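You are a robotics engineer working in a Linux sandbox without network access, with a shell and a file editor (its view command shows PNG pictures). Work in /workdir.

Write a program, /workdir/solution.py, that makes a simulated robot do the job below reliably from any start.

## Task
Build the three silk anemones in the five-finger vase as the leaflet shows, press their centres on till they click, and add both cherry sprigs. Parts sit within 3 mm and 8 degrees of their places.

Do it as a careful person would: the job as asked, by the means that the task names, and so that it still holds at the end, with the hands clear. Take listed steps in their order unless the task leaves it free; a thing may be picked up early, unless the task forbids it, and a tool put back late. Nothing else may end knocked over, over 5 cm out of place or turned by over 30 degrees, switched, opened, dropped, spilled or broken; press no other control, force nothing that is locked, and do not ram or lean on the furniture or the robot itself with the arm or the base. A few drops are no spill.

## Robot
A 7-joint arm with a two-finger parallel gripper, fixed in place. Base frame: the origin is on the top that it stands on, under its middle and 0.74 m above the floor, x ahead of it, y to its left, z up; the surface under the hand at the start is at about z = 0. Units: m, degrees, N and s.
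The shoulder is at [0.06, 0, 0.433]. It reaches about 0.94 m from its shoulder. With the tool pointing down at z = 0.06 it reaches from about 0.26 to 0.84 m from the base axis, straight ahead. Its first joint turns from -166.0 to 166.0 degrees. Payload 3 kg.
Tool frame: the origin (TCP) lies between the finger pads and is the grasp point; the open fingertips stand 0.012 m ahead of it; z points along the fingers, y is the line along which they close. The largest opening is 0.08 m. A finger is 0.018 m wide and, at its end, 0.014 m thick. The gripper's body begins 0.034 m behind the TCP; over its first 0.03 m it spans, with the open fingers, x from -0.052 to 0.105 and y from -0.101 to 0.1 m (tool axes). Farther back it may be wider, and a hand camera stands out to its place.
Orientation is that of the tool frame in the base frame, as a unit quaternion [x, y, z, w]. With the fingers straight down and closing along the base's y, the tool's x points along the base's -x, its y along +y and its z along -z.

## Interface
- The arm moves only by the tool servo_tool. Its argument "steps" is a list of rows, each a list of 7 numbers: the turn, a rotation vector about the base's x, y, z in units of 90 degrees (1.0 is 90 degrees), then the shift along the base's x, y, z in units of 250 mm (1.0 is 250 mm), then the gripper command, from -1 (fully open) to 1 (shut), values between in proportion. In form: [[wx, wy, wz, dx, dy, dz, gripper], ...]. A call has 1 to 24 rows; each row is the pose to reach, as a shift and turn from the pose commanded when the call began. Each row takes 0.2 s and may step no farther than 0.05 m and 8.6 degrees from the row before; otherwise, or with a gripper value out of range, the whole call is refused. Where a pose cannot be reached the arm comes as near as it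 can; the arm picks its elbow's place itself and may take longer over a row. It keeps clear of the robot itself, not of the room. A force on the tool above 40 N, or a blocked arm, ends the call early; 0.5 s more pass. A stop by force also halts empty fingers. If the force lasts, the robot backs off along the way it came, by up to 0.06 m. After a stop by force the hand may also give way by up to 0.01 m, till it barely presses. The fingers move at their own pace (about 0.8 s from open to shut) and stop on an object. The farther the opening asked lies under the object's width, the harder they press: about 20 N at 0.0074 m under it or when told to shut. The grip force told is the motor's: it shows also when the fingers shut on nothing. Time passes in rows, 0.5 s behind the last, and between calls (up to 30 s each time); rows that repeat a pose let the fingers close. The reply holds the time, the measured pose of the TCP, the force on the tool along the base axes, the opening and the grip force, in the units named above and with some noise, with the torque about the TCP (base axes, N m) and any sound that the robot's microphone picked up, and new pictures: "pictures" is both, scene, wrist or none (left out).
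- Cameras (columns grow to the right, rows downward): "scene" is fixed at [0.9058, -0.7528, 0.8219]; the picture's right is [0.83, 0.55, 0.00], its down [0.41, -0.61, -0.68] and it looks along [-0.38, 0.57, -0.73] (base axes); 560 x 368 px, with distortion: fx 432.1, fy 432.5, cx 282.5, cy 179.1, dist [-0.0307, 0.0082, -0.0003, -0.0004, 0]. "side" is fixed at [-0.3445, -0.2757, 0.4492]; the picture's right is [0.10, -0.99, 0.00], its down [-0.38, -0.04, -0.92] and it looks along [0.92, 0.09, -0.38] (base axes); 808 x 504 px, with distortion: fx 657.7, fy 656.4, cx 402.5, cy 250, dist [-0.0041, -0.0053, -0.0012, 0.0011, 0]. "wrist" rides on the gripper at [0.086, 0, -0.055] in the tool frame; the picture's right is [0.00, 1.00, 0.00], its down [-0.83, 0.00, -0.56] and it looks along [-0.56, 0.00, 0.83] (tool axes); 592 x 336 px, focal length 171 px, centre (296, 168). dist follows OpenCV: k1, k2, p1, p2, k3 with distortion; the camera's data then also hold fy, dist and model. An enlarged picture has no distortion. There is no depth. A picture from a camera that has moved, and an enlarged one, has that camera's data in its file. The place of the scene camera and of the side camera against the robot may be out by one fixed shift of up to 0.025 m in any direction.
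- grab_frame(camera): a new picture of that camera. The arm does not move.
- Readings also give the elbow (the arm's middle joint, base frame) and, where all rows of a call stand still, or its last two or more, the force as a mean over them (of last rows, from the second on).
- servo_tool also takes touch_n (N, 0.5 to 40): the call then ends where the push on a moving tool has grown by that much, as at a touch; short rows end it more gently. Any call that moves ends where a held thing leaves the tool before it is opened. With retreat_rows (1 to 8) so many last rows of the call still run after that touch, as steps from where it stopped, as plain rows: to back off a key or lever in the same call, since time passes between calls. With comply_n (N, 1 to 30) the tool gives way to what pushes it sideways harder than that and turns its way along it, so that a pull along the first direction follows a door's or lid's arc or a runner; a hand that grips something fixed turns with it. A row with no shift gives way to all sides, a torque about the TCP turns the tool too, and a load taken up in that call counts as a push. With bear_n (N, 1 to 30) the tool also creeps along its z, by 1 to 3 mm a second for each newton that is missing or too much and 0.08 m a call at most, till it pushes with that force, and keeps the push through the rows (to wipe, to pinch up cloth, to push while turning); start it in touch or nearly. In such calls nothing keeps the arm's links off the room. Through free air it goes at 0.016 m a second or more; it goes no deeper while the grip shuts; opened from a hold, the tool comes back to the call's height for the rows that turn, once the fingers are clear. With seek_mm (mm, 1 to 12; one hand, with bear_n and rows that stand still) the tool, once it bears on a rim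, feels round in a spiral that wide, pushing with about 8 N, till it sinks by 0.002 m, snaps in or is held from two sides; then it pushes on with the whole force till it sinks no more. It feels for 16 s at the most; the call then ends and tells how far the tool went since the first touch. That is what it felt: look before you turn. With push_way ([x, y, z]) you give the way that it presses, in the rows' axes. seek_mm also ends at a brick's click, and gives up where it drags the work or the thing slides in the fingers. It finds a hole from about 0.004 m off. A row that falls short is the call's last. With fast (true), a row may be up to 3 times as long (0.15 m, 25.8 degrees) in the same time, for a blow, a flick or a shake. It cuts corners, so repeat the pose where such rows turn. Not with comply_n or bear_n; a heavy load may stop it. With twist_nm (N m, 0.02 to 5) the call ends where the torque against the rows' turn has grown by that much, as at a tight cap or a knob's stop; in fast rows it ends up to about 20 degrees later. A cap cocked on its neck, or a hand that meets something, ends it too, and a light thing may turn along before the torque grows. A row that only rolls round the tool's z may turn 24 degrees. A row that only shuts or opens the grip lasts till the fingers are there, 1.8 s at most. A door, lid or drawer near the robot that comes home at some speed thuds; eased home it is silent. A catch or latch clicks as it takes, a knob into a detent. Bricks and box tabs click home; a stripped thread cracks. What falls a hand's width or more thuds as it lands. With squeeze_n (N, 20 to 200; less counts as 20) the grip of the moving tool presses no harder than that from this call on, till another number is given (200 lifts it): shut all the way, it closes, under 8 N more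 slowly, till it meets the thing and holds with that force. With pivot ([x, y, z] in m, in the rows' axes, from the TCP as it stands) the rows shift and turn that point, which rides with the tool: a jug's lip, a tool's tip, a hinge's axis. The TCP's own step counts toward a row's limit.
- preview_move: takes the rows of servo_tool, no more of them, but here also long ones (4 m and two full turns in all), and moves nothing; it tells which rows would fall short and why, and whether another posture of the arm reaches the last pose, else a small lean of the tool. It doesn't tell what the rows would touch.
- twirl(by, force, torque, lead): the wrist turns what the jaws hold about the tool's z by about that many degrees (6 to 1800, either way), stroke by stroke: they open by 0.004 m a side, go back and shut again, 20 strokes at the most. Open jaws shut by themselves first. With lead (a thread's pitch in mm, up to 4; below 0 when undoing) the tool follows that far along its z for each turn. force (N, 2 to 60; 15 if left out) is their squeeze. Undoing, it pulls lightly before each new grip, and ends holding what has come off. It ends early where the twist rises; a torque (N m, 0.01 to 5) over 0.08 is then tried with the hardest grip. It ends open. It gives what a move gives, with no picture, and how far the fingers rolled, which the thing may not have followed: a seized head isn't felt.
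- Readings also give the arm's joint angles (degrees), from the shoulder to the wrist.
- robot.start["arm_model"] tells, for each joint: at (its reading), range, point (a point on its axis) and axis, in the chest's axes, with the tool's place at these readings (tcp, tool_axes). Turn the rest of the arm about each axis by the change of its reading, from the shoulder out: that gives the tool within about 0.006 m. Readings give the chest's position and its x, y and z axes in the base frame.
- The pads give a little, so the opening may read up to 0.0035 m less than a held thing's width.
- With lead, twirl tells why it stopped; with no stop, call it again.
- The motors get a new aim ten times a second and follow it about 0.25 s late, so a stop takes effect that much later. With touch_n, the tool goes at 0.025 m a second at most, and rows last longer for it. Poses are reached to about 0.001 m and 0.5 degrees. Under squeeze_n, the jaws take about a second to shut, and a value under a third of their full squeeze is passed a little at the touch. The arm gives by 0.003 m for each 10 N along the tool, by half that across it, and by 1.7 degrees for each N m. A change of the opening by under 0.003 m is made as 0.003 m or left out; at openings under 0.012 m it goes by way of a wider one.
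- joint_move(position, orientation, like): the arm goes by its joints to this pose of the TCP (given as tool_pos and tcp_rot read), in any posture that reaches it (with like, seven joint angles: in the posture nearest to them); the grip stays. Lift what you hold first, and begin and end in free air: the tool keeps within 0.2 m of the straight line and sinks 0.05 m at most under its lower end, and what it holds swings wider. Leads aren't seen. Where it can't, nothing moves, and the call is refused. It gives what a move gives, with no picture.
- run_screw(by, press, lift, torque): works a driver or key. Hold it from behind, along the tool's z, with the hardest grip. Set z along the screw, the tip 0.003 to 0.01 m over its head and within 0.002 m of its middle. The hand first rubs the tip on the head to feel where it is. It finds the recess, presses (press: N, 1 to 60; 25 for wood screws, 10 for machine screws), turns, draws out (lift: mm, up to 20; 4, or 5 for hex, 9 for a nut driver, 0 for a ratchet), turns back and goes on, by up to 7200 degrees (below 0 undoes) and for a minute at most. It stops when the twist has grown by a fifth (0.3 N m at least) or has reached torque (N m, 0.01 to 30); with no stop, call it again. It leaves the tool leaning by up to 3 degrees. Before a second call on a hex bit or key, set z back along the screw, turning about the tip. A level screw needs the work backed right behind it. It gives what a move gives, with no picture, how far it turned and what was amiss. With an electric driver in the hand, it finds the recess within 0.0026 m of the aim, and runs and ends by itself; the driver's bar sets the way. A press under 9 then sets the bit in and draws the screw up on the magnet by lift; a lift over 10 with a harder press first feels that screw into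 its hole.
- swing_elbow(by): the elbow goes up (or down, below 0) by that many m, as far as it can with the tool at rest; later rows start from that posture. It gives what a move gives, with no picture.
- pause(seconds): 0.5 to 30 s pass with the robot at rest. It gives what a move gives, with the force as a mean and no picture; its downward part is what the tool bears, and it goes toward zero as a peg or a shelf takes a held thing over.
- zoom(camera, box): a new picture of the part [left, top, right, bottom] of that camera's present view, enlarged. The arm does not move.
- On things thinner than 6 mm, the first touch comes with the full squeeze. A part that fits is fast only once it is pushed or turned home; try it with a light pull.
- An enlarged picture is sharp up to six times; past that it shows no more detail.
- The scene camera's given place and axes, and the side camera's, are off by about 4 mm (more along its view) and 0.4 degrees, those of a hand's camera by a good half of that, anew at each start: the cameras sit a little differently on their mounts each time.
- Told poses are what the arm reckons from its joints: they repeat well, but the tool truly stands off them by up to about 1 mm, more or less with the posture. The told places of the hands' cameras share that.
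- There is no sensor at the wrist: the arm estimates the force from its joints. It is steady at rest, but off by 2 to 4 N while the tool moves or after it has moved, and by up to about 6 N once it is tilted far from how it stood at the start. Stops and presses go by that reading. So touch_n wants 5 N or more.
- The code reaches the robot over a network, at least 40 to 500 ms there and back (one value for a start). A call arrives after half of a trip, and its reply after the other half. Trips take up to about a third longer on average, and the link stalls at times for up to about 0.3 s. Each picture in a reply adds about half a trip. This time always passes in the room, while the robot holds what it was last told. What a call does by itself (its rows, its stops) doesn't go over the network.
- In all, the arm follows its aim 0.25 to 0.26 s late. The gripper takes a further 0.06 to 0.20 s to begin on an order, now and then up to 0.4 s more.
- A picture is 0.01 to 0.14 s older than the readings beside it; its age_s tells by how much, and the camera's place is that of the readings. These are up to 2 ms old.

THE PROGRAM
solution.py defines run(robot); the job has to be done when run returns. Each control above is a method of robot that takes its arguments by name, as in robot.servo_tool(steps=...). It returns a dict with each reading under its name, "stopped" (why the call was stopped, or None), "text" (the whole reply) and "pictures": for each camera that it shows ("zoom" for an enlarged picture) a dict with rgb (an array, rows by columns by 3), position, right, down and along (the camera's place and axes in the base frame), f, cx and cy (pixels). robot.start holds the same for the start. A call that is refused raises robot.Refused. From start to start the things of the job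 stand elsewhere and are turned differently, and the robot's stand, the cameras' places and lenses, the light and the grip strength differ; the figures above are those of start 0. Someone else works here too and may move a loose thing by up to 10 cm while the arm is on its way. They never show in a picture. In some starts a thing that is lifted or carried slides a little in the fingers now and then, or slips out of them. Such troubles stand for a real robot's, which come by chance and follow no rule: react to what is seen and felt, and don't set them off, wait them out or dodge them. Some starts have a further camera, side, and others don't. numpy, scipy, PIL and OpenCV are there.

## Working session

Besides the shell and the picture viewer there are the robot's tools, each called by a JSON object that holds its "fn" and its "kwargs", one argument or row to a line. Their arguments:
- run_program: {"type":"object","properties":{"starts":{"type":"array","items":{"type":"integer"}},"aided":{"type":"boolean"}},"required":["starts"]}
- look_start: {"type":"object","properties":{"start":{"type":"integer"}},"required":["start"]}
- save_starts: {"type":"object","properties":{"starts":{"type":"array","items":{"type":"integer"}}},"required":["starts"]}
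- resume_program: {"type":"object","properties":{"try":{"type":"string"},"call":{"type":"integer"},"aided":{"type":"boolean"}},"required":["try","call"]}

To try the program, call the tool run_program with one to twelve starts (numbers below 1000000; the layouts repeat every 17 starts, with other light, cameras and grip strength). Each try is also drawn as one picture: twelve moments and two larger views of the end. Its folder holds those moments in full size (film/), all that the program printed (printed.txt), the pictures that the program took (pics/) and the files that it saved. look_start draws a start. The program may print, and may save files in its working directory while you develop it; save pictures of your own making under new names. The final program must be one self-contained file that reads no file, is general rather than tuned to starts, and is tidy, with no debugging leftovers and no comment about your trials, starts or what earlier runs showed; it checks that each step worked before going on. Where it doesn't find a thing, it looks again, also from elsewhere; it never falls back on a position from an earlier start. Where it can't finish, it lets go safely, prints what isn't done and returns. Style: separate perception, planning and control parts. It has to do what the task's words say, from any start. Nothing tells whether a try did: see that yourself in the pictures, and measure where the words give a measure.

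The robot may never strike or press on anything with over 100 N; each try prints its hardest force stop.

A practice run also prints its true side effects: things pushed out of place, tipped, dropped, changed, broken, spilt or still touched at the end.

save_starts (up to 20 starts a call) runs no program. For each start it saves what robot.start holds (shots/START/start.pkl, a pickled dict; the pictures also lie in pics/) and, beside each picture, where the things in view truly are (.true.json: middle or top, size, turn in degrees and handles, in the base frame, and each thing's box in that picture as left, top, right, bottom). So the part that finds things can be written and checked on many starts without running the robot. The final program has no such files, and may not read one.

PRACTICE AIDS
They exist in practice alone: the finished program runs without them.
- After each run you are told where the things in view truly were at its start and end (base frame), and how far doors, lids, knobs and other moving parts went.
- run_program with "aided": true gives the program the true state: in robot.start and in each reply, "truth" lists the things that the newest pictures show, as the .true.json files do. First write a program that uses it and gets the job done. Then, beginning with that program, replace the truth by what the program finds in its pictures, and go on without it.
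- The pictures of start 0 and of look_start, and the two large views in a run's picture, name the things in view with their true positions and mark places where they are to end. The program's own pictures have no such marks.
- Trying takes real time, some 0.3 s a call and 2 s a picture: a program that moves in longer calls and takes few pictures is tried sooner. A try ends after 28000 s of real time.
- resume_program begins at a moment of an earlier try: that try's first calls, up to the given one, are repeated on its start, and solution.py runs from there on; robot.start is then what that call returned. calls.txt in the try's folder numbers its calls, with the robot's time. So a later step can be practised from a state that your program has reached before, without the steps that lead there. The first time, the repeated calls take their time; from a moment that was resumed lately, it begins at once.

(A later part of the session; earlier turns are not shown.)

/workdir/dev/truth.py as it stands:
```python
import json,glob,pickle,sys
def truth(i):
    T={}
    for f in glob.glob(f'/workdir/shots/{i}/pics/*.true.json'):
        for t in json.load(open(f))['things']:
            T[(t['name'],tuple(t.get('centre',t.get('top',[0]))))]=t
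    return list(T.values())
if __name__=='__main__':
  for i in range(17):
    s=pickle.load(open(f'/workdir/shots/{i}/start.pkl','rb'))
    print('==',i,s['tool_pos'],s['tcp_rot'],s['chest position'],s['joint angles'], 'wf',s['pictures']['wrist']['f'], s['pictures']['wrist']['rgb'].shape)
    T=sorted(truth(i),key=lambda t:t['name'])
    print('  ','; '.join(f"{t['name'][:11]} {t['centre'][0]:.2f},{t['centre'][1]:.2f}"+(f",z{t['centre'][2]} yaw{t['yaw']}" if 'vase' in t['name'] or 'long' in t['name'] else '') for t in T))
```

```bash
cd /workdir; cat dev/src/22_survey.py; cat dev/src/15_things.py
```

```text
# ======================================================================================
# Perception: finding the things in pictures from above
# ======================================================================================

def solid_share(pictures, points, colours):
    """Above 0 where no picture shows bare table, by the share of them that show these colours."""
    bare = np.array([picture.colour_at("table", points) for picture in pictures])
    share = np.array([sum(picture.colour_at(name, points) for name in colours) for picture in pictures])
    views = np.isfinite(bare).sum(0)
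    return (1 - np.nan_to_num(bare).max(0)) * np.minimum(np.nansum(share, 0) / np.maximum(views, 1) * 1.5, 1)


def patch(low, high, weight, spacing=0.004):
    """Points that fill a rectangle, with weights that sum to the given one."""
    points = sheet(np.array([*low, 0.0]), [high[0] - low[0], 0, 0], [0, high[1] - low[1], 0], spacing)
    return balls(points, weight / len(points))


def bar_pattern(length, width, squareness):
    """Weighted points that score 1 on a lone bar of this size."""
    points = patch((-length / 2 - 0.016, -width / 2 - 0.016), (length / 2 + 0.016, width / 2 + 0.016), 1)[:, :3]

    def within(grow):
        return np.sum(np.abs(points[:, :2] / [length / 2 + grow, width / 2 + grow]) ** squareness, 1) < 1
    inner, band = within(0), within(0.016) & ~within(0)
    return balls(points, inner / inner.sum() - band / band.sum())[inner | band]


def match_pattern(evidence, grid, pattern, yaws):
    """Where the weighted points score most on the map: (score, middle, yaw)."""
    evidence = evidence.astype(np.float32)
    reach = int(np.linalg.norm(pattern[:, :2], axis=1).max() / grid.cell) + 2
    best = (-np.inf, None, None)
    for yaw in yaws:
        cells = np.rint(Fixture(np.zeros(3), yaw).place(pattern[:, :3])[:, :2] / grid.cell).astype(int) + reach
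        kernel = np.zeros((2 * reach + 1,) * 2, np.float32)
        np.add.at(kernel, (cells[:, 1], cells[:, 0]), pattern[:, 3])
        _, score, _, cell = cv2.minMaxLoc(cv2.filter2D(evidence, -1, kernel, borderType=cv2.BORDER_CONSTANT))
        best = max(best, (score, grid.place(np.array(cell, float)), yaw), key=lambda found: found[0])
    smooth = cv2.GaussianBlur(evidence, (0, 0), 1.0)

    def loss(x):
        cells = grid.index(Fixture(best[1] + [x[0], x[1], 0], best[2] + 10 * x[2]).place(pattern[:, :3]))
        return -ndimage.map_coordinates(smooth, cells.T[::-1], order=1) @ pattern[:, 3]
    x = minimize(loss, np.zeros(3), method="Nelder-Mead",
                 options={"initial_simplex": np.eye(4, 3) * 0.003, "xatol": 2e-4, "fatol": 1e-3}).x
    return best[0], best[1] + [x[0], x[1], 0], best[2] + 10 * x[2]


def find_table(pictures):
    grid = Grid(np.array([-1.0, -1.2]), np.array([1.6, 1.4]), 0.01)
    teal = np.array([picture.colour_at("table", grid.points()) for picture in pictures])
    evidence = np.where(np.isfinite(teal).any(0), np.nan_to_num(teal).max(0) - 0.3, 0.0)
    pattern = np.vstack([patch(-Table.HALF, Table.HALF, 3.0, 0.01),
                         patch(-Table.HALF - 0.04, Table.HALF + 0.04, -1.75, 0.01)])
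    score, middle, yaw = match_pattern(evidence, grid, pattern, np.radians(range(0, 180, 2)))
    return Table(middle, yaw) if score > 0.3 else None


def find_vase(pictures, table):
    grid = table.grid(0.004)
    points = grid.points(0.03)
    evidence = solid_share(pictures, points, ["plain"]) * (table.room(points) > 0)
    score, middle, yaw = match_pattern(evidence, grid, bar_pattern(*Vase.SIZE, 2.8), np.radians(range(0, 180, 4)))
    return Vase(middle, yaw) if score > 0.5 else None


def find_rack(pictures, table, vase):
    grid = table.grid(0.004)
    points = grid.points(Rack.HEIGHT - 0.004)
    evidence = solid_share(pictures, points, ["wood", "green", "pink"]) * (table.room(points) > 0.01)
    if vase is not None:
        evidence *= np.any(np.abs(vase.local(points)[..., :2]) > np.multiply(Vase.SIZE, 0.45), -1)
    score, middle, yaw = match_pattern(evidence, grid, bar_pattern(*Rack.SIZE, 12), np.radians(range(0, 180, 3)))
    return Rack(middle, yaw) if score > 0.45 else None


def find_leaflet(pictures, table):
    grid = table.grid(0.005)
    points = grid.points(0.002)
    evidence = solid_share(pictures, points, ["plain"]) * (table.room(points) > 0)
    evidence *= box_gaps(np.array([STAND]) + [[-0.04], [0.04]], points + UP * 0.08) > 0
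    evidence -= np.max([picture.colour_at("table", points, 0.0) for picture in pictures], 0)
    half = Leaflet.WIDTH / 2
    pattern = np.vstack([patch((-half, 0.002), (half, 0.15), 0.5), patch((-half, 0.002), (half, 0.016), 0.5),
                         patch((-half, -0.02), (half, -0.002), -0.7),
                         patch((-half - 0.03, -0.01), (-half - 0.002, 0.06), -0.15),
                         patch((half + 0.002, -0.01), (half + 0.03, 0.06), -0.15)])
    score, middle, yaw = match_pattern(evidence, grid, pattern, np.radians(range(0, 360, 3)))
    return Leaflet(middle, yaw) if score > 1.2 else None


def rod_evidence(pictures, spot, colour, low, high):
    """How surely the colour runs along the spot's axis between two heights, in each picture."""
    shares = []
    for picture in pictures:
        points = spot.at(np.linspace(low, high, 8))
        side = unit(np.cross(spot.axis, points[0] - picture.eye))
        values = picture.colour_at(colour, points[:, None] + np.linspace(-0.005, 0.005, 7)[:, None] * side)
        if np.isfinite(values).all() and angle_between(picture.eye - points[0], spot.axis) > 12:
            shares.append(values.max(1).mean())
    return float(np.percentile(shares, 30)) if shares else 0.0


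def find_racked(pictures, rack):
    """The stems and sprigs that stand in the rack."""
    holes = [rack.hole(index) for index in range(len(Rack.HOLES))]
    pink, green, tall = (np.array([rod_evidence(pictures, hole, *test) for hole in holes])
                         for test in (("pink", 0.082, 0.108), ("green", 0.05, 0.1), ("green", 0.118, 0.14)))
    sprigs = [i for i in np.argsort(green - pink)[:2] if pink[i] > 0.45]
    stems = [i for i in np.argsort(-tall) if i not in sprigs and green[i] > 0.4][:3]
    kinds = {i: LONG_STEM if i == stems[0] and tall[i] > 0.4 else SHORT_STEM for i in stems}
    return [Part(kinds.get(i, SPRIG), "green" if i in kinds else "pink", holes[i], Rack.DEPTH)
            for i in stems + sprigs]


@dataclass
class Blob:
    """A patch of one colour, measured on the table."""
    colour: str
    middle: np.ndarray
    length: float
    width: float
    slant: float         # of the line of sight, in degrees from upright
    free: float          # the share of its outline that borders on bare table


def blobs_in(picture, table, blockers):
    masks = {name: picture.colour(name) > 0.5 for name in ("red", "blue", "green", "pink")}
    hubs = ndimage.binary_dilation(ndimage.binary_fill_holes(masks["red"] | masks["blue"] | masks["green"]))
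    masks["plain"] = (picture.colour("plain") > 0.5) & ~hubs
    found = []
    for colour, mask in masks.items():
        mask = ndimage.binary_closing(mask, iterations=3) if colour == "pink" else mask
        mask = ndimage.binary_opening(mask, np.ones((2, 2))).astype(np.uint8)
        for contour in cv2.findContours(mask, cv2.RETR_EXTERNAL, cv2.CHAIN_APPROX_NONE)[0]:
            uv = contour[:, 0] + 0.5
            if len(uv) < 10 or not picture.inside(uv, 2).all() or np.any(picture.rays(uv)[:, 2] > -0.4):
                continue
            outline = picture.on_plane(uv, UP * (0.014 if colour in ("red", "blue") else 0.011))
            (x, y), sides, _ = cv2.minAreaRect((outline[:, :2] * 1000).astype(np.float32))
            middle = np.array([x / 1000, y / 1000, 0.0])
            width, length = np.sort(sides) / 1000 + 1 / picture.scale(middle)
            if table.room(middle) < 0 or width < 0.005 or not 0.009 < length < 0.19:
                continue
            if hidden_by(blockers, picture.eye, outline[::3]).mean() > 0.45 or picture.behind_hand(outline).any():
                continue
            around = outline + unit((outline - middle) * [1, 1, 0]) * 0.007
            free = np.mean(picture.colour_at("table", around, 0.0) > 0.3)
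            if colour == "plain":
                inner = picture.sample(picture.tones, (uv + uv.mean(0)) / 2)[:, 2]
                outer = picture.sample(picture.tones, picture.project(around))[:, 2]
                darker = np.median(outer) - np.median(inner)
                name = "dark" if darker > (0.1 if length < 0.035 else 0.6) else "white"
            else:
                name = colour
            found.append(Blob(name, middle, length, width, angle_between(picture.eye - middle, UP), free))
    return found


def kind_of(blob):
    """The small part that the blob is, if it is one that stands by itself."""
    size = blob.width if blob.slant > 25 else (blob.width + blob.length) / 2
    if blob.length > min(1.7 * blob.width + 0.006, 0.085) or blob.free < 0.5 or blob.colour == "pink":
        return None
    if blob.colour == "dark":
        return CENTRE if 0.01 < size < 0.027 else None
    if blob.colour == "green":
        return CALYX if 0.018 < size < 0.036 else None
    return None if size < 0.033 else SMALL_RING if size < 0.0515 else LARGE_RING


def bare_views(pictures, point):
    """How many of the pictures show nothing but the table at this point."""
    return sum(picture.colour_at("table", circle(point, UP, 0.004, 8)).mean() > 0.8 for picture in pictures)


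def shows_gone(part, pictures):
    return part.kind not in RODS and bare_views(pictures, part.middle) > 1


def find_loose(pictures, table, blockers):
    """The small parts that lie on the table, the best seen first."""
    groups = []
    for blob in sorted((blob for picture in pictures for blob in blobs_in(picture, table, blockers) if kind_of(blob)),
                       key=lambda blob: blob.slant):
        group = next((group for group in groups if group[0].colour == blob.colour
                      and np.linalg.norm(group[0].middle - blob.middle) < 0.016), None)
        group.append(blob) if group else groups.append([blob])
    parts = []
    for group in sorted(groups, key=len, reverse=True):
        weights = np.array([np.cos(np.radians(blob.slant)) ** 6 for blob in group])
        middle = weights @ [blob.middle for blob in group] / weights.sum()
        kinds = [kind_of(blob) for blob in group]
        kind = max(kinds, key=lambda kind: weights[[other is kind for other in kinds]].sum())
        apart = np.min(np.linalg.norm(blockers[:, :3] - middle - UP * 0.008, axis=1) - blockers[:, 3])
        if apart > 0 and bare_views(pictures, middle + UP * 0.008) < len(group):
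            parts.append(Part(kind, group[0].colour, Spot(middle, UP)))
    return parts


def likeness(picture, colour):
    """How much each pixel looks like a part of this colour."""
    if colour != "dark":
        return picture.colour("plain" if colour == "white" else colour)
    light = picture.tones[..., 2]
    darker = np.average(light, weights=picture.colour("table") + 1e-6) - light
    return (np.clip(darker / 0.3, 0, 1) * picture.colour("dark")).astype(np.float32)


def stray_places(kind, colour, pictures, table, known):
    """Where on the table the pictures show this colour outside the known spheres, the likeliest first."""
    grid = table.grid(0.002)
    points = grid.points(0.008)
    inland, total, views = table.room(points) > 0.01, np.zeros(points.shape[:2]), 0
    for picture in pictures:
        uv = picture.project(points)
        seen = inland & picture.inside(uv) & (picture.sample(picture.mask_of(known, 0.002), uv) < 0.5)
        like = picture.sample(likeness(picture, colour), uv)
        seen[seen & (like > 0.2)] = ~picture.behind_hand(points[seen & (like > 0.2)], 0.004)
        total, views = total + like * seen, views + seen
    evidence = total / np.maximum(views, 1)
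    labels, count = ndimage.label(ndimage.binary_dilation(evidence > 0.4, iterations=2))
    due = 0.0006 if kind is SPRIG else 2 * SHAFT_RADIUS * kind.height if kind in STEMS else 2.8 * kind.radius ** 2
    shares = ndimage.sum_labels(evidence, labels, range(1, count + 1)) * grid.cell ** 2 / due
    best = [i + 1 for i in np.argsort(np.abs(np.log(shares))) if 0.15 < shares[i] < 6]
    return [grid.place(np.argwhere(labels == label).mean(0)[::-1]) for label in best]

# ======================================================================================
# The things of the job: their shapes, and what is known of where they are
# ======================================================================================

def balls(points, radius):
    points = np.reshape(points, (-1, 3))
    return np.column_stack([points, np.broadcast_to(radius, len(points))])


@dataclass(frozen=True, eq=False)
class Kind:
    """A round part; its outline is a list of (height, radius) from the foot up."""
    name: str
    outline: tuple
    hold: float              # the height on it to which the fingertips reach when it stands
    waist: float             # the height at which it is taken when it has fallen over
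    widths: tuple            # the least and the most that the grip reads on it
    pitches: tuple           # the tool's pitches against its axis at which it can be seen and placed
    rise: float = 0.0        # the height of its hub, on which the next part rests
    play: float = 0.0        # how far it sits above the hub under it

    @property
    def height(self):
        return self.outline[-1][0]

    @property
    def radius(self):
        return max(radius for _, radius in self.outline)

    def radius_at(self, height):
        return np.interp(height, *np.transpose(self.outline))

    @cached_property
    def spheres(self):
        """Spheres that cover the part as it stands at the origin."""
        found = []
        for height in np.linspace(0.001, self.height - 0.001, int(self.height / 0.004) + 2):
            radius = self.radius_at(height)
            if radius < 0.005:
                found.append(balls(UP * height, radius))
            else:
                found.append(balls(circle(UP * height, UP, radius - 0.001, int(radius / 0.0008)), 0.0015))
                found.append(balls(UP * height, min(radius, 0.008, self.height - height)))
        return np.vstack(found)


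PIN_LENGTH, PIN_RADIUS, COLLAR_RADIUS, SHAFT_RADIUS = 0.0263, 0.0028, 0.0068, 0.0035


def stem_kind(name, length):
    seat = length - PIN_LENGTH
    outline = ((0, SHAFT_RADIUS), (seat - 0.0084, SHAFT_RADIUS), (seat - 0.0024, COLLAR_RADIUS), (seat, COLLAR_RADIUS),
               (seat + 1e-5, PIN_RADIUS), (length - 0.003, PIN_RADIUS), (length, 0.00135))
    return Kind(name, outline, hold=seat + 0.002, waist=length - 0.05, widths=(0.001, 0.012), pitches=(-95, 95))


LONG_STEM, SHORT_STEM = stem_kind("long stem", 0.154), stem_kind("short stem", 0.118)
SPRIG = Kind("sprig", ((0, SHAFT_RADIUS), (0.066, SHAFT_RADIUS), (0.07, 0.0095), (0.114, 0.0095)),
             hold=0.099, waist=0.107, widths=(0.004, 0.023), pitches=(-30, 95))
CALYX = Kind("calyx", ((0, 0.009), (0.0025, 0.013), (0.01, 0.0137)),
             hold=0.002, waist=0.008, widths=(0.018, 0.031), pitches=(-60, 25), rise=0.01)
LARGE_RING = Kind("large ring", ((0, 0.013), (0.006, 0.022), (0.013, 0.028), (0.018, 0.03)),
                  hold=0.005, waist=0.015, widths=(0.045, 0.064), pitches=(-60, 14), rise=0.0036, play=0.0004)
SMALL_RING = Kind("small ring", ((0, 0.012), (0.006, 0.018), (0.012, 0.0215), (0.016, 0.0225)),
                  hold=0.007, waist=0.013, widths=(0.033, 0.049), pitches=(-60, 12), rise=0.0036, play=0.0003)
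CENTRE = Kind("centre", ((0, 0.0084), (0.0135, 0.0085), (0.0165, 0.0074), (0.018, 0.0062), (0.019, 0.0046),
                         (0.0203, 0.0024)),
              hold=0.0094, waist=0.01, widths=(0.011, 0.021), pitches=(-60, 30), rise=0.02, play=0.001)
HUB_RADIUS, HOLE_RADIUS, COUNTERSINK = 0.0105, 0.0032, 0.0014
BEADS_HEIGHT, BEADS_RADIUS = 0.0125, 0.00975
STEMS, RINGS = (LONG_STEM, SHORT_STEM), (LARGE_RING, SMALL_RING)
RODS = STEMS + (SPRIG,)


@dataclass(eq=False)
class Part:
    kind: Kind
    colour: str
    spot: Spot
    sunk: float = 0.0        # how much of its foot is hidden in the rack or the vase

    def __str__(self):
        return f"{self.colour} {self.kind.name}" if self.kind in RINGS else self.kind.name

    @property
    def middle(self):
        return self.spot.at(self.kind.height / 2)

    def spheres(self):
        local = self.kind.spheres
        return balls(self.spot.foot + local[:, :3] @ frame_about(self.spot.axis).T, local[:, 3])


@dataclass
class Fixture:
    """Something that stands on the table: its middle there and the heading of its long side."""
    middle: np.ndarray
    yaw: float

    @property
    def along(self):
        return heading(self.yaw)

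    @property
    def across(self):
        return heading(self.yaw + np.pi / 2)

    def place(self, local):
        return self.middle + np.asarray(local) @ np.stack([self.along, self.across, UP])

    def local(self, points):
        return (points - self.middle) @ np.stack([self.along, self.across, UP], 1)

    def apart(self, other):
        """How far the ends of the two lie apart, either way round."""
        ends = np.array([(-0.1, 0, 0), (0.1, 0, 0)])
        return min(np.linalg.norm(self.place(ends) - other.place(way), axis=1).max() for way in (ends, -ends))

    def spheres(self):
        local = self.shape()
        return balls(self.place(local[:, :3]), local[:, 3])


class Table(Fixture):
    HALF = np.array([0.6, 0.35])

    def room(self, points):
        """Distance from the nearest edge, below 0 off the table."""
        return (self.HALF - np.abs(self.local(points)[..., :2])).min(-1)

    def share(self, along, across):
        """The place at these shares of the way from the middle to the edges."""
        return self.place([*(self.HALF * [along, across]), 0.0])

    def grid(self, cell):
        corners = np.array([self.share(along, across)[:2] for along in (1, -1) for across in (1, -1)])
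        return Grid(corners.min(0), corners.max(0), cell)


class Vase(Fixture):
    SIZE = (0.22, 0.076)
    MOUTHS = np.array([(-0.0839, 0, 0.07605), (-0.0418, 0, 0.0769), (0, 0, 0.0772),
                       (0.0418, 0, 0.0769), (0.0839, 0, 0.07605)])
    LEANS = np.radians([-15.2, -7.5, 0.0, 7.5, 15.2])
    RIM_RADIUS, FUNNEL_RADIUS, BORE_RADIUS, FUNNEL_DEPTH = 0.0115, 0.0066, 0.00407, 0.0026
    DEPTH = 0.0283

    def mouth(self, tube):
        lean = self.LEANS[tube]
        return Spot(self.place(self.MOUTHS[tube]), self.along * np.sin(lean) + UP * np.cos(lean))

    @classmethod
    def shape(cls):
        found = [balls(segment([-0.06, 0, 0.02], [0.06, 0, 0.02], 0.012), 0.039),
                 balls([(-0.082, 0, 0.024), (0.082, 0, 0.024)], 0.031)]
        for tube in range(5):
            mouth = cls(np.zeros(3), 0.0).mouth(tube)
            found += [balls(mouth.at(np.array([-0.012, -0.02, -0.028])), 0.0125),
                      balls(circle(mouth.at(-0.002), mouth.axis, 0.01, 12), 0.0025)]
        return np.vstack(found)


class Rack(Fixture):
    SIZE, HEIGHT, DEPTH, BORE_RADIUS = (0.222, 0.044), 0.024, 0.018, 0.0042
    LEAN = 4.8      # degrees; as far as a rod can tip in its hole
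    HOLES = np.arange(-2, 3) * 0.044

    def hole(self, index):
        return Spot(self.place([self.HOLES[index], 0, self.HEIGHT - self.DEPTH]), UP)

    @classmethod
    def shape(cls):
        length, width = np.subtract(cls.SIZE, 0.008)
        top = sheet(np.array([-length / 2, -width / 2, cls.HEIGHT - 0.004]), [length, 0, 0], [0, width, 0], 0.009)
        return np.vstack([balls(top, 0.006), balls(segment([-0.09, 0, 0.003], [0.09, 0, 0.003], 0.012), 0.023)])


class Leaflet(Fixture):
    """Its middle is that of the front edge; it leans back towards across."""
    WIDTH, DEPTH, TOP = 0.422, 0.19, np.array([0.0, 0.151, 0.265])

    @classmethod
    def shape(cls):
        left, width = np.array([0.008 - cls.WIDTH / 2, 0.01, -0.005]), [cls.WIDTH - 0.016, 0, 0]
        back = left + [0, cls.DEPTH - 0.02, 0]
        return np.vstack([balls(sheet(left, width, cls.TOP, 0.02), 0.016),
                          balls(sheet(back, width, left + cls.TOP - back, 0.03), 0.02),
                          balls(sheet(left, width, back - left, 0.025), 0.016)])
```

```bash
cd /workdir; cat dev/src/40_control.py dev/src/42_mover.py; sed -n '/^class Scene/,$p' dev/src/26_parts.py; cat dev/dbg.py
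```

```text
# ======================================================================================
# Control: moving
# ======================================================================================

class Trouble(Exception):
    """A step didn't work out."""


class Missing(Trouble):
    """A part isn't where it was thought to be; it may lie near this place."""

    def __init__(self, part, near):
        super().__init__(f"the {part} isn't where it should be")
        self.part, self.near = part, near


class Lost(Trouble):
    """A part wasn't found anywhere."""


class VaseMoved(Trouble):
    """The vase doesn't show where it was."""


class Arm:
    """The robot's controls in metres and poses, with the pose it was last told kept track of."""

    FULL_OPENING = 0.08
    FINEST = 5500.0      # pixels for a metre; finer pictures show more than the known shapes hold

    def __init__(self, robot):
        self.robot = robot
        self.clicked = self.touched = False
        self._read(robot.start)
        self.aim = self.pose
        self.asked = min(self.opening, self.FULL_OPENING)
        self.camera_error, self.cast = np.zeros(6), None
        self.lens = Picture(robot.start["pictures"]["wrist"])
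        self.mount = Pose(self.pose.to_tool(self.lens.eye), self.pose.R.T @ self.lens.R)

    def _read(self, reply):
        self.pose = Pose(np.array(reply["tool_pos"], float), Rotation.from_quat(reply["tcp_rot"]).as_matrix())
        self.q = np.radians(reply["joint angles"])
        self.opening = reply["grip_width"]
        self.force = np.array(reply["contact_force"], float)
        self.slipped = "left the tool" in reply["text"]
        self.clicked |= "snap" in reply["text"]

    def _servo(self, rows, end, **options):
        """Send the rows; True if all of them ran."""
        reply = self.robot.servo_tool(steps=[[float(x) for x in row] for row in rows], **options)
        self._read(reply)
        self.touched = bool(reply["stopped"]) and not self.slipped
        cut_short = bool(reply["stopped"]) or "out of reach" in reply["text"]
        give = 0.003 + 0.0004 * np.linalg.norm(self.force)
        if cut_short or np.linalg.norm(self.pose.p - end.p) > give:
            self.aim = self.pose
            return False
        self.aim = end
        return True

    def _rows(self, target, step):
        shift, spin = target.p - self.aim.p, rotvec_of(target.R @ self.aim.R.T)
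        count = max(1, int(np.ceil(max(np.linalg.norm(shift) / step, np.degrees(np.linalg.norm(spin)) / 6))))
        grip = float(np.clip(1 - 2 * self.asked / self.FULL_OPENING, -1, 1))
        shares = np.arange(1, count + 1) / count
        return [[*(spin * s / (np.pi / 2)), *(shift * s / 0.25), grip] for s in shares], shift, spin

    def line(self, target, step=0.02, rest=1, **options):
        """Straight move; False if a touch, a force or the arm's reach ended it early."""
        while True:
            rows, shift, spin = self._rows(target, step)
            if len(rows) + rest <= 24:
                return self._servo(rows + rows[-1:] * rest, target, **options)
            share = min(20, len(rows) - 1) / len(rows)
            end = Pose(self.aim.p + shift * share, turn(spin * share) @ self.aim.R)
            if not self._servo(rows[:min(20, len(rows) - 1)], end, **options):
                return False

    def settle(self, target, within=0.0003, tries=3):
        """Go to the target and take out what the joints' friction leaves over."""
        if not self.line(target):
            return False
        for _ in range(tries):
            miss = target.p - self.pose.p
            if np.linalg.norm(miss) < within * 1.5:
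                break
            if not self.line(self.aim.shifted(miss * 0.8)):
                return False
        return True

    def grip(self, opening, **options):
        self.asked = opening
        self.line(self.aim, rest=2, **options)

    def ease_open(self, opening):
        """Open in small steps, so that what was held doesn't follow a finger."""
        widths = np.linspace(self.opening, opening, max(2, int((opening - self.opening) / 0.004) + 1))[1:]
        self.asked = opening
        self._servo([[0] * 6 + [1 - 2 * width / self.FULL_OPENING] for width in (*widths, opening)], self.aim)

    def joint_move(self, pose, q):
        """Whether the arm arrived; None if it refused to go."""
        try:
            reply = self.robot.joint_move(position=[float(x) for x in pose.p],
                                          orientation=[float(x) for x in Rotation.from_matrix(pose.R).as_quat()],
                                          like=[float(x) for x in np.degrees(q)])
        except self.robot.Refused:
            return None
        self._read(reply)
        arrived = not reply["stopped"] and np.linalg.norm(self.pose.p - pose.p) < 0.004
        self.aim = pose if arrived else self.pose
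        return arrived

    def _pixels(self, points):
        self.lens.told = Pose(self.pose.to_base(self.mount.p), self.pose.R @ self.mount.R)
        return np.clip(self.lens.correct(self.camera_error).project(points), 0, self.lens.size)

    def _zoom(self, middle, factor):
        half = self.lens.size / factor / 2
        middle = np.clip(middle, half, self.lens.size - half)
        reply = self.robot.zoom(camera="wrist", box=[float(x) for x in (*(middle - half), *(middle + half))])
        return Picture(reply["pictures"]["zoom"], self.camera_error, self.pose, self.opening, self.cast)

    def look(self, points):
        """A picture of the hand's camera, enlarged so far as these points stay in it."""
        uv = self._pixels(points)
        factor = (self.lens.size / np.maximum(np.ptp(uv, axis=0), 1)).min()
        factor = min(factor, self.FINEST / self.lens.scale(np.mean(points, 0)))
        return self._zoom((uv.min(0) + uv.max(0)) / 2, np.clip(factor, 1.05, 6.0))

    def look_ahead(self, target):
        """All that the hand's camera sees short of the fingers, round the target."""
        return self._zoom([self._pixels(target)[0], 0.0], 1.56)

    def look_from_afar(self):
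        """Pictures of the cameras that are fixed in the room."""
        names = [name for name in self.robot.start["pictures"] if name != "wrist"]
        return [Picture(self.robot.grab_frame(camera=name)["pictures"][name]) for name in names]


class Mover:
    """Takes the hand, with what it holds, through the known scene."""

    def __init__(self, robot, scene):
        self.arm, self.kin, self.scene = Arm(robot), Kinematics(robot.start), scene
        self.planner = Planner(self.kin, self.arm.mount)
        self.part = self.held = None     # what the fingers hold, and its spot in tool axes
        self.trail = []                  # the postures that the arm has passed through

    @property
    def load(self):
        return None if self.part is None else Load(self.part.kind, self.held)

    def space(self, without=()):
        return Space(self.kin, self.scene.spheres(without), self.scene.walls(), self.scene.table)

    def unknown_space(self):
        """Before the room is known: high over the table, and inside each long edge that may have a wall."""
        table = self.scene.table
        walls = [(table.share(0, side) - side * table.across * 0.02, -side * table.across) for side in (1, -1)]
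        walls = [wall for wall in walls
                 if Space(self.kin, [], [wall]).gap(self.arm.q[None], Arm.FULL_OPENING)[0] > -0.06]
        lid = sheet(table.share(-1, -1) + UP * 0.2, *(2 * Table.HALF[:, None] * [table.along, table.across]), 0.08)
        lid = lid[np.linalg.norm((lid - self.kin.shoulder)[:, :2], axis=1) > 0.2]
        return Space(self.kin, balls(lid, 0.06), walls)

    def check_hold(self):
        if self.part is not None and (self.arm.slipped or self.arm.opening < self.part.kind.widths[0]):
            self.arm.grip(0.0)
            if self.arm.opening < self.part.kind.widths[0]:
                part, near = self.part, self.held.in_base(self.arm.pose).foot
                self.part = self.held = None
                raise Missing(part, near)

    def let_go(self):
        width = open_width(self.part.kind)
        self.part = self.held = None
        self.arm.ease_open(width)

    def catches(self, part, held):
        """Shut the fingers to feel whether the part that they let go has stayed between them."""
        self.arm.grip(0.0)
        if self.arm.opening > part.kind.widths[0]:
            self.part, self.held = part, held
        return self.part is not None

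    def rise(self, height):
        self.arm.line(self.arm.aim.shifted(UP * max(height - self.arm.aim.p[2], 0.0)), rest=0)

    def reach(self, plan, space=None):
        """Go to the plan's pose in free air; whether there was a way."""
        way = plan and find_way(space or self.space(), self.arm.opening, self.load, self.arm.q, plan.q, self.trail)
        return bool(way) and all(self._hop(q) for q in way)

    def travel(self, plan):
        if not self.reach(plan):
            raise Trouble("no free way for the arm")

    def _hop(self, q, splits=3):
        """One straight move of the joints; in halves where the arm won't take it whole."""
        arm, pose = self.arm, self.kin.forward(q)
        arrived = arm.joint_move(pose, q)
        if arrived is None and splits:
            return self._hop((arm.q + q) / 2, splits - 1) and self._hop(q, splits - 1)
        if arrived is None:
            arrived = arm.line(pose)
        self.trail.append(arm.q)
        self.check_hold()
        return arrived
class Scene:
    table: Table = None
    vase: Vase = None
    rack: Rack = None
    leaflet: Leaflet = None
    loose: list = field(default_factory=list)
    stacks: list = field(default_factory=lambda: [[] for _ in range(5)])   # what each tube holds, from below

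    @property
    def parts(self):
        return self.loose + [part for stack in self.stacks for part in stack]

    @property
    def known(self):
        return all(thing is not None for thing in (self.vase, self.rack, self.leaflet))

    def stock(self, kind, colour):
        return [part for part in self.loose if part.kind is kind and part.colour == colour]

    def spheres(self, without=()):
        things = [thing for thing in [self.vase, self.rack, self.leaflet] + self.parts
                  if thing is not None and not any(thing is other for other in without)]
        return np.vstack([thing.spheres() for thing in things])

    def screens(self, without=()):
        """What may hide a thing from the camera."""
        return np.vstack([robot_stand(), self.spheres(without) + [0, 0, 0, 0.001]])

    def walls(self):
        """The room's walls run along the table behind the leaflet and past the end it stands at."""
        table = self.table
        along, across, _ = np.sign(table.local(self.leaflet.middle + self.leaflet.across * Leaflet.DEPTH))
        plate = np.array(STAND)[CORNERS, np.arange(3)]
        end = max(Table.HALF[0] + 0.07, (along * table.local(plate)[:, 0]).max() + 0.03)
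        return [(table.share(0, across), -across * table.across),
                (table.place([along * end, 0, 0]), -along * table.along)]

    def entry(self, tube):
        """What the next part of this tube goes to first: the mouth, or the tip of the stem's pin."""
        stack = self.stacks[tube]
        return Spot(stack[0].spot.at(stack[0].kind.height), stack[0].spot.axis) if stack else self.vase.mouth(tube)

    def seat(self, tube, kind):
        """Where the next part of this tube belongs."""
        stack = self.stacks[tube]
        if not stack:
            mouth = self.vase.mouth(tube)
            return Spot(mouth.at(-Vase.DEPTH), mouth.axis)
        stem = stack[0]
        below = sum(part.kind.rise + part.kind.play for part in stack)
        return Spot(stem.spot.at(stem.kind.height - PIN_LENGTH + below + kind.play), stem.spot.axis)

    def move_stack(self, tube, move):
        for part in self.stacks[tube]:
            part.spot = part.spot.in_base(move)

    def move_vase(self, vase):
        """The vase is the same either way round; it keeps the nearer of the two headings."""
        self.vase = self.vase or vase
        spin = turn(UP * ((vase.yaw - self.vase.yaw + np.pi / 2) % np.pi - np.pi / 2))
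        move = Pose(vase.middle - spin @ self.vase.middle, spin)
        self.vase = Vase(vase.middle, self.vase.yaw + rotvec_of(spin)[2])
        for tube in range(5):
            self.move_stack(tube, move)


# ---------------- development hooks ----------------
import pickle as _pk, time as _t, traceback as _tb, re as _re, sys as _sys
np.set_printoptions(precision=2, suppress=True, linewidth=200)
_N = {'pic': 0, 'call': -1, 'job': None}
_LOG = open('log.txt', 'w')
def _log(*a): print(f"[{_N['call']}]", *a, file=_LOG, flush=True)
_zoom0 = Arm._zoom
def _zoom1(self, *a):
    p = _zoom0(self, *a); _N['pic'] += 1; _N['call'] += 1; p.n = _N['pic']
    d = dict(p.data); d['rgb'] = cv2.imencode('.png', np.asarray(d['rgb']))[1]
    _pk.dump((d, p.tool.p, p.tool.R, p.opening, p.error, p.cast), open(f"p{p.n:03d}.pkl", 'wb'))
    return p
Arm._zoom = _zoom1
_read0 = Arm._read
def _read1(self, r):
    _read0(self, r); _N['call'] += 1; _N['truth'] = r.get('truth') or _N.get('truth')
    t = r['text']
    t = _re.sub('the force on the tool changed by as much.*', 'TOUCH', t)
    rest = [l for l in t.split('\n') if not _re.match(r'(stops so far|joints allow|mean force|clock|tool_pos|tcp_rot|contact_force|moment|grip_width|gripper_force|joint angles|elbow|chest)', l) and l.strip()]
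    if rest and _N['call'] > 0: _log('   ~', ' | '.join(rest)[:260], 'F', self.force)
Arm._read = _read1
_run0 = Fit.run
def _run1(self, radius):
    _run0(self, radius)
    who = _sys._getframe(1).f_code.co_name + '<' + _sys._getframe(2).f_code.co_name
    x = self.x * self.spread
    _log('  fit', who, [getattr(p, 'n', 0) for p in self.pictures], 'sup %.2f vis %.2f' % (self.support, self.visible), x[:3] * 1e3, np.degrees(x[3:6]), *([np.round(self.supports, 2)] if len(self.pictures) > 1 else []), *((x[6:9] * 1e3, np.degrees(x[9:])) if self.spread[6:].any() else ()))
    for p in self.pictures:
        im = p.rgb.copy()
        for e in self._edges(p):
            for u, v in p.project(e.points): cv2.circle(im, (int(u), int(v)), 0, (255, 0, 255) if e.rough else (255, 255, 0), -1)
        cv2.putText(im, f"{getattr(p, 'n', 0)} {who} {self.support:.2f}", (4, 328), 0, 0.5, (255, 255, 0), 1)
        cv2.imwrite(f"f{getattr(p, 'n', 0):03d}.png", im[:, :, ::-1])
    return self
Fit.run = _run1
def _wrap(name, before=None, after=None):
    cls = next((c for c in (Job, Lookout, Mover) if hasattr(c, name)), None)
    f = getattr(cls, name)
    def g(self, *a, **k):
        if before: _log(name, before(self, *a, **k))
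        try: r = f(self, *a, **k)
        except Trouble as e:
            if not getattr(e, 'seen', 0): _log('!!', name, type(e).__name__, e); e.seen = 1
            raise
        out = after and after(self, r)
        if out: _log(*((out,) if out.startswith('!!') else (name, '->', out)))
        return r
    setattr(cls, name, g)
def _state(self, step):
    _pk.dump(_dump(self), open(f"state{_N['call']:04d}.pkl", 'wb'))
    return f"{step.tube} {step.kind.name} {step.colour} cpu {_t.process_time():.0f}"
def _dump(j):
    s = j.scene
    P = lambda p: (p.kind.name, p.colour, p.spot.foot, p.spot.axis, p.sunk)
    return dict(table=vars(s.table), **{k: getattr(s, k) and (getattr(s, k).middle, getattr(s, k).yaw) for k in ('vase', 'rack', 'leaflet')},
                loose=[P(p) for p in s.loose], stacks=[[P(p) for p in st] for st in s.stacks], err=j.arm.camera_error, q=j.arm.q, cast=j.arm.cast)
_wrap('do_step', _state, lambda j, r: r and f"!! GAVE UP {r}")
_loose = lambda j, r: '; '.join(f"{p} {(p.spot.foot[:2]*1e3).round()}" + ('' if p.spot.axis[2] > 0.9 else f" ax {p.spot.axis.round(1)}") for p in j.scene.loose)
_wrap('survey', None, lambda j, r: _loose(j, r) + f" vase {j.scene.vase}")
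_wrap('pick', lambda j, p, plan, *a: f"{p} {p.spot.foot*1e3} pitch {pitch_of(p.spot.in_tool(plan.work)):.0f} cost {plan.cost:.2f} q {np.degrees(plan.q).round()}", lambda j, r: j.mover.held and f"w {j.arm.opening*1e3:.1f} held {j.mover.held.foot*1e3} {j.mover.held.axis}")
_wrap('measure_held', None, lambda j, r: '!! held not seen' if r is None else ('!! slid ' if r > 0.004 else '') + f"{r*1e3:.1f} w {j.arm.opening*1e3:.1f} held {j.mover.held.foot*1e3} {j.mover.held.axis}")
_wrap('set_down', lambda j: f"!! {j.mover.part}")
for _n in ('place', 'press', 'travel', 'take', 'check_hold', 'bring', 'shift', 'overview'): _wrap(_n)
for _n in ('measure_entry', 'still_holds', 'sees_home', 'insert', 'release', 'locate_vase', 'reach'): _wrap(_n, None, lambda j, r, n=_n: not r and f"!! {n} false")
_wrap('find', lambda j, k, c, near=None: f"!! {c} {k.name} {near}", lambda j, r: f"{r}"); _wrap('look_again', lambda j, **k: '!!', _loose)
_wrap('examine', lambda j, k, c, place: place * 1e3)
_runjob = run
class _Proxy:
    def __init__(s, r): s.r = r
    def __getattr__(s, n):
        f = getattr(s.r, n)
        if n in ('start', 'Refused'): return f
        def g(**k):
            try: out = f(**k)
            except s.r.Refused as e:
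                _log('REFUSED', n, str(e)[:60], np.round(k.get('like', 0))); raise
            if n in ('grab_frame', 'preview_move'): _N['call'] += 1
            if n == 'joint_move':
                d = np.array(out['joint angles']) - k['like']
                if np.abs(d[[1, 3, 5]]).max() > 8 or np.abs(d).max() > 30: _log('   posture off', np.round(k['like']), np.round(d))
            return out
        return g
def run(robot):
    try: _runjob(_Proxy(robot))
    except Exception: _log(_tb.format_exc()[-1500:]); print('EXC', _tb.format_exc()[-60:])
```

```bash
cd /workdir; ls; ls tries 2>/dev/null | tail -15; cat dev/data.py; cat dev/f.py
```

```text
dev
pics
runs
shots
solution.py
start0
import pickle,glob,sys,numpy as np,cv2,importlib
sys.path.insert(0,'/workdir/dev')
import sol as S
from truth import truth
def start(i): return pickle.load(open(f'/workdir/shots/{i}/start.pkl','rb'))
def survey(i):
    f=glob.glob(f'/workdir/runs/00[78]_start{i}/survey.pkl')[0]
    return [S.Picture(d,None,S.Pose(p,R),o) for d,p,R,o in pickle.load(open(f,'rb'))]
def table(i): return S.find_table([S.Picture(p) for k,p in start(i)['pictures'].items() if k!='side'])
def mont(ims,cols,scale=1,name='/workdir/dev/m.png'):
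    ims=[cv2.resize(i,None,fx=scale,fy=scale,interpolation=cv2.INTER_AREA if scale<1 else cv2.INTER_CUBIC) if scale!=1 else i for i in ims]
    H=max(i.shape[0] for i in ims); W=max(i.shape[1] for i in ims)
    rows=(len(ims)+cols-1)//cols
    out=np.zeros((H*rows,W*cols,3),np.uint8)
    for k,i in enumerate(ims): out[k//cols*H:k//cols*H+i.shape[0],k%cols*W:k%cols*W+i.shape[1]]=i
    cv2.imwrite(name,out[:,:,::-1])
def dots(p,pts,im=None,col=(255,255,0),r=0):
    im=p.rgb.copy() if im is None else im
    for u,v in p.project(np.reshape(pts,(-1,3))):
        if abs(u)<1e4 and abs(v)<1e4: cv2.circle(im,(int(u),int(v)),r,col,1)
    return im
def old(f,err=None,opening=0.08):
    d=pickle.load(open('/workdir/runs/'+f+'.pkl','rb'))
    return S.Picture(d,err,S.Pose(np.array(d['tool_pos']),np.array(d['tool_R'])) if 'tool_R' in d else None,opening)
def show(p,edges,k=1,im=None,col=(255,255,0)):
    im=cv2.resize(p.rgb,None,fx=k,fy=k,interpolation=cv2.INTER_CUBIC) if im is None else im
    for e in edges:
        for u,v in p.project(e.points)*k:
            if abs(u)<1e4 and abs(v)<1e4: cv2.circle(im,(int(u),int(v)),0 if k<2 else 1,(255,0,255) if e.rough else col,-1)
    return im
KINDS={k.name:k for k in (S.LONG_STEM,S.SHORT_STEM,S.SPRIG,S.CALYX,S.LARGE_RING,S.SMALL_RING,S.CENTRE)}
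def rundir(run): return '/workdir/runs/'+run if isinstance(run,str) else glob.glob(f'/workdir/runs/{run:03d}_*')[0]
def pic(run,n):
    d,p,R,o,e,*c=pickle.load(open(rundir(run)+f'/p{n:03d}.pkl','rb'))
    d=dict(d); d['rgb']=cv2.imdecode(d['rgb'],1); return S.Picture(d,e,S.Pose(p,R),o,*c)
def job(run,call=None):
    import fake
    d=rundir(run); i=int(d.split('start')[1].split('_')[0])%17
    f=sorted(glob.glob(d+'/state*.pkl'))[-1] if call is None else d+f'/state{call:04d}.pkl'
    st=pickle.load(open(f,'rb')); j=S.Job(fake.Fake(i)); s=j.scene
    t=st['table']; s.table=S.Table(t['middle'],t['yaw'] if 'yaw' in t else np.arctan2(t['along'][1],t['along'][0]))
    for k,c in (('vase',S.Vase),('rack',S.Rack),('leaflet',S.Leaflet)): setattr(s,k,st[k] and c(*st[k]))
    P=lambda p:S.Part(KINDS[p[0]],p[1],S.Spot(p[2],p[3]),p[4])
    s.loose=[P(p) for p in st['loose']]; s.stacks=[[P(p) for p in x] for x in st['stacks']]
    j.arm.camera_error=st['err']; j.arm.q=st['q']; j.arm.cast=st.get('cast'); return j
"""f.py cols scale run:n,n,n ... : montage of overlays (or plain pictures with p prefix)"""
from data import *
import os
ims=[]
for a in sys.argv[3:]:
    r,ns=a.split(':'); r='%03d_start%s'%(int(r.split('_')[0]),r.split('_')[1])
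    for n in ns.split(','):
        f=f'/workdir/runs/{r}/f{int(n.strip("p")):03d}.png'
        if n[0]=='p' or not os.path.exists(f):
            im=pic(r,int(n.strip('p'))).rgb.copy()
        else: im=cv2.imread(f)[:,:,::-1].copy()
        if not os.environ.get('W'): im=im[:,96:496].copy()
        cv2.putText(im,a.split(':')[0]+':'+n,(4,22),0,0.7,(255,255,0),2); ims.append(im)
mont(ims,int(sys.argv[1]),float(sys.argv[2]))
```

```bash
cd /workdir/runs/056_start116; head -40 log.txt | cut -c1-260; cat printed.txt | head -20; ls | head -5; cd /workdir/dev; W=1 python3 f.py 3 0.7 56_116:p1,p2,p3,p4,p5,p6,7,8,9,10
```

```text
[22]   fit fit_vase<locate_vase [7, 8, 9, 10] sup 0.53 vis 4.05 [9.98 9.42 0.  ] [ 0.    0.   -0.13] [0.46 0.54 0.53 0.57] [-0.2  -1.25 -1.23] [-0.41  0.15  0.12]
[24] survey -> calyx [397. -98.]; centre [ 405. -286.]; red large ring [ 407. -399.]; calyx [ 274. -409.]; white small ring [ 559. -247.]; red small ring [ 719. -274.]; centre [ 162. -296.]; centre [191. -36.]; blue large ring [ 562. -362.]; white large ring [
[24] pick centre [191.47 -35.73   0.  ] pitch 20 cost 6.10 q [-35.  45.  36. 160.  97. -26.  84.]
[29]   fit fit_part<fit_at [12] sup 0.81 vis 1.10 [-3.52  1.75  0.02] [0. 0. 0.]
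[32]   fit fit_part<fit_at [13] sup 0.64 vis 1.05 [ 0.79  0.47 -0.2 ] [0. 0. 0.]
[38] pick -> w 15.3 held [-1.48  0.25 20.95] [-0.34 -0.   -0.94]
[38] set_down !! centre
[51] find !! dark centre [0.41 0.   0.01]
[59] examine [110.84  -0.96   0.  ]
[66]   fit fit_part<fit_fallen [16, 17] sup 0.00 vis 0.00 [-7.66  2.22 -1.32] [ 0.67  0.93 -0.58] [0. 0.]
[66]   fit fit_part<fit_fallen [16] sup 0.00 vis 0.00 [0. 0. 0.] [0. 0. 0.]
[66]   fit fit_part<fit_fallen [17] sup 0.00 vis 0.00 [0. 0. 0.] [0. 0. 0.]
[66]   fit fit_part<fit_fallen [16, 17] sup 0.00 vis 0.00 [-4.48  5.72 -0.3 ] [ 1.46  2.62 -0.14] [0. 0.]
[66]   fit fit_part<fit_fallen [16] sup 0.00 vis 0.00 [0. 0. 0.] [0. 0. 0.]
[66]   fit fit_part<fit_fallen [17] sup 0.00 vis 0.00 [0. 0. 0.] [0. 0. 0.]
[66]   fit fit_part<fit_fallen [16, 17] sup 0.00 vis 0.00 [-2.9   2.69  2.04] [-1.15 -3.71  0.32] [0. 0.]
[66]   fit fit_part<fit_fallen [16] sup 0.00 vis 0.00 [0. 0. 0.] [0. 0. 0.]
[66]   fit fit_part<fit_fallen [17] sup 0.00 vis 0.00 [0. 0. 0.] [0. 0. 0.]
[66]   fit fit_part<fit_fallen [16, 17] sup 0.00 vis 0.00 [-6.8   5.79 -1.71] [-0.62 -2.65  0.15] [0. 0.]
[66]   fit fit_part<fit_fallen [16] sup 0.00 vis 0.00 [0. 0. 0.] [0. 0. 0.]
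[66]   fit fit_part<fit_fallen [17] sup 0.00 vis 0.00 [0. 0. 0.] [0. 0. 0.]
[66]   fit fit_part<fit_fallen [16, 17] sup 0.00 vis 0.00 [-6.48  5.9  -1.32] [-0.03  0.63 -1.16] [0. 0.]
[66]   fit fit_part<fit_fallen [16] sup 0.00 vis 0.00 [0. 0. 0.] [0. 0. 0.]
[66]   fit fit_part<fit_fallen [17] sup 0.00 vis 0.00 [0. 0. 0.] [0. 0. 0.]
[66]   fit fit_part<fit_fallen [16, 17] sup 0.00 vis 0.00 [-3.13  1.51  0.79] [-1.32 -1.17 -0.94] [0. 0.]
[66]   fit fit_part<fit_fallen [16] sup 0.00 vis 0.00 [0. 0. 0.] [0. 0. 0.]
[66]   fit fit_part<fit_fallen [17] sup 0.00 vis 0.00 [0. 0. 0.] [0. 0. 0.]
[66]   fit fit_part<fit_fallen [16, 17] sup 0.00 vis 0.00 [-0.18 -0.09  3.89] [ 1.05 -1.07  1.49] [0. 0.]
[66]   fit fit_part<fit_fallen [16] sup 0.00 vis 0.00 [0. 0. 0.] [0. 0. 0.]
[66]   fit fit_part<fit_fallen [17] sup 0.00 vis 0.00 [0. 0. 0.] [0. 0. 0.]
[66]   fit fit_part<fit_fallen [16, 17] sup 0.02 vis 0.18 [-0.1   1.28  0.34] [-0.52  0.07 -0.44] [0.02 0.02]
[66]   fit fit_part<fit_fallen [16] sup 0.00 vis 0.00 [-1.24 -0.71  1.2 ] [-0.2   0.06 -0.12]
[66]   fit fit_part<fit_fallen [17] sup 0.00 vis 0.00 [0. 0. 0.] [0. 0. 0.]
[66]   fit fit_part<fit_fallen [16, 17] sup 0.00 vis 0.00 [-7.19  6.43 -1.85] [-4.37 -7.31 -1.15] [0. 0.]
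[66]   fit fit_part<fit_fallen [16] sup 0.00 vis 0.00 [0. 0. 0.] [0. 0. 0.]
[66]   fit fit_part<fit_fallen [17] sup 0.00 vis 0.00 [0. 0. 0.] [0. 0. 0.]
[66]   fit fit_part<fit_fallen [16, 17] sup 0.00 vis 0.00 [-5.8   0.57  1.42] [-3.29 -5.98 -0.04] [0. 0.]
[66]   fit fit_part<fit_fallen [16] sup 0.00 vis 0.00 [0. 0. 0.] [0. 0. 0.]
[66]   fit fit_part<fit_fallen [17] sup 0.00 vis 0.00 [0. 0. 0.] [0. 0. 0.]
[66]   fit fit_part<fit_fallen [16, 17] sup 0.00 vis 0.00 [-6.38  2.24  5.88] [ 0.85  0.1  -0.32] [0. 0.]
Not done: the long stem for tube 3: the long stem isn't where it should be.
Not done: the calyx for tube 3: the part under it is lacking.
Not done: the white large ring for tube 3: the part under it is lacking.
Not done: the white small ring for tube 3: the part under it is lacking.
Not done: the centre for tube 3: the part under it is lacking.
Not done: the sprig for tube 2: the vase isn't where it was.
Not done: the sprig for tube 4: the sprig is out of the hand's reach.
calls.txt
f007.png
f008.png
f009.png
f010.png
```

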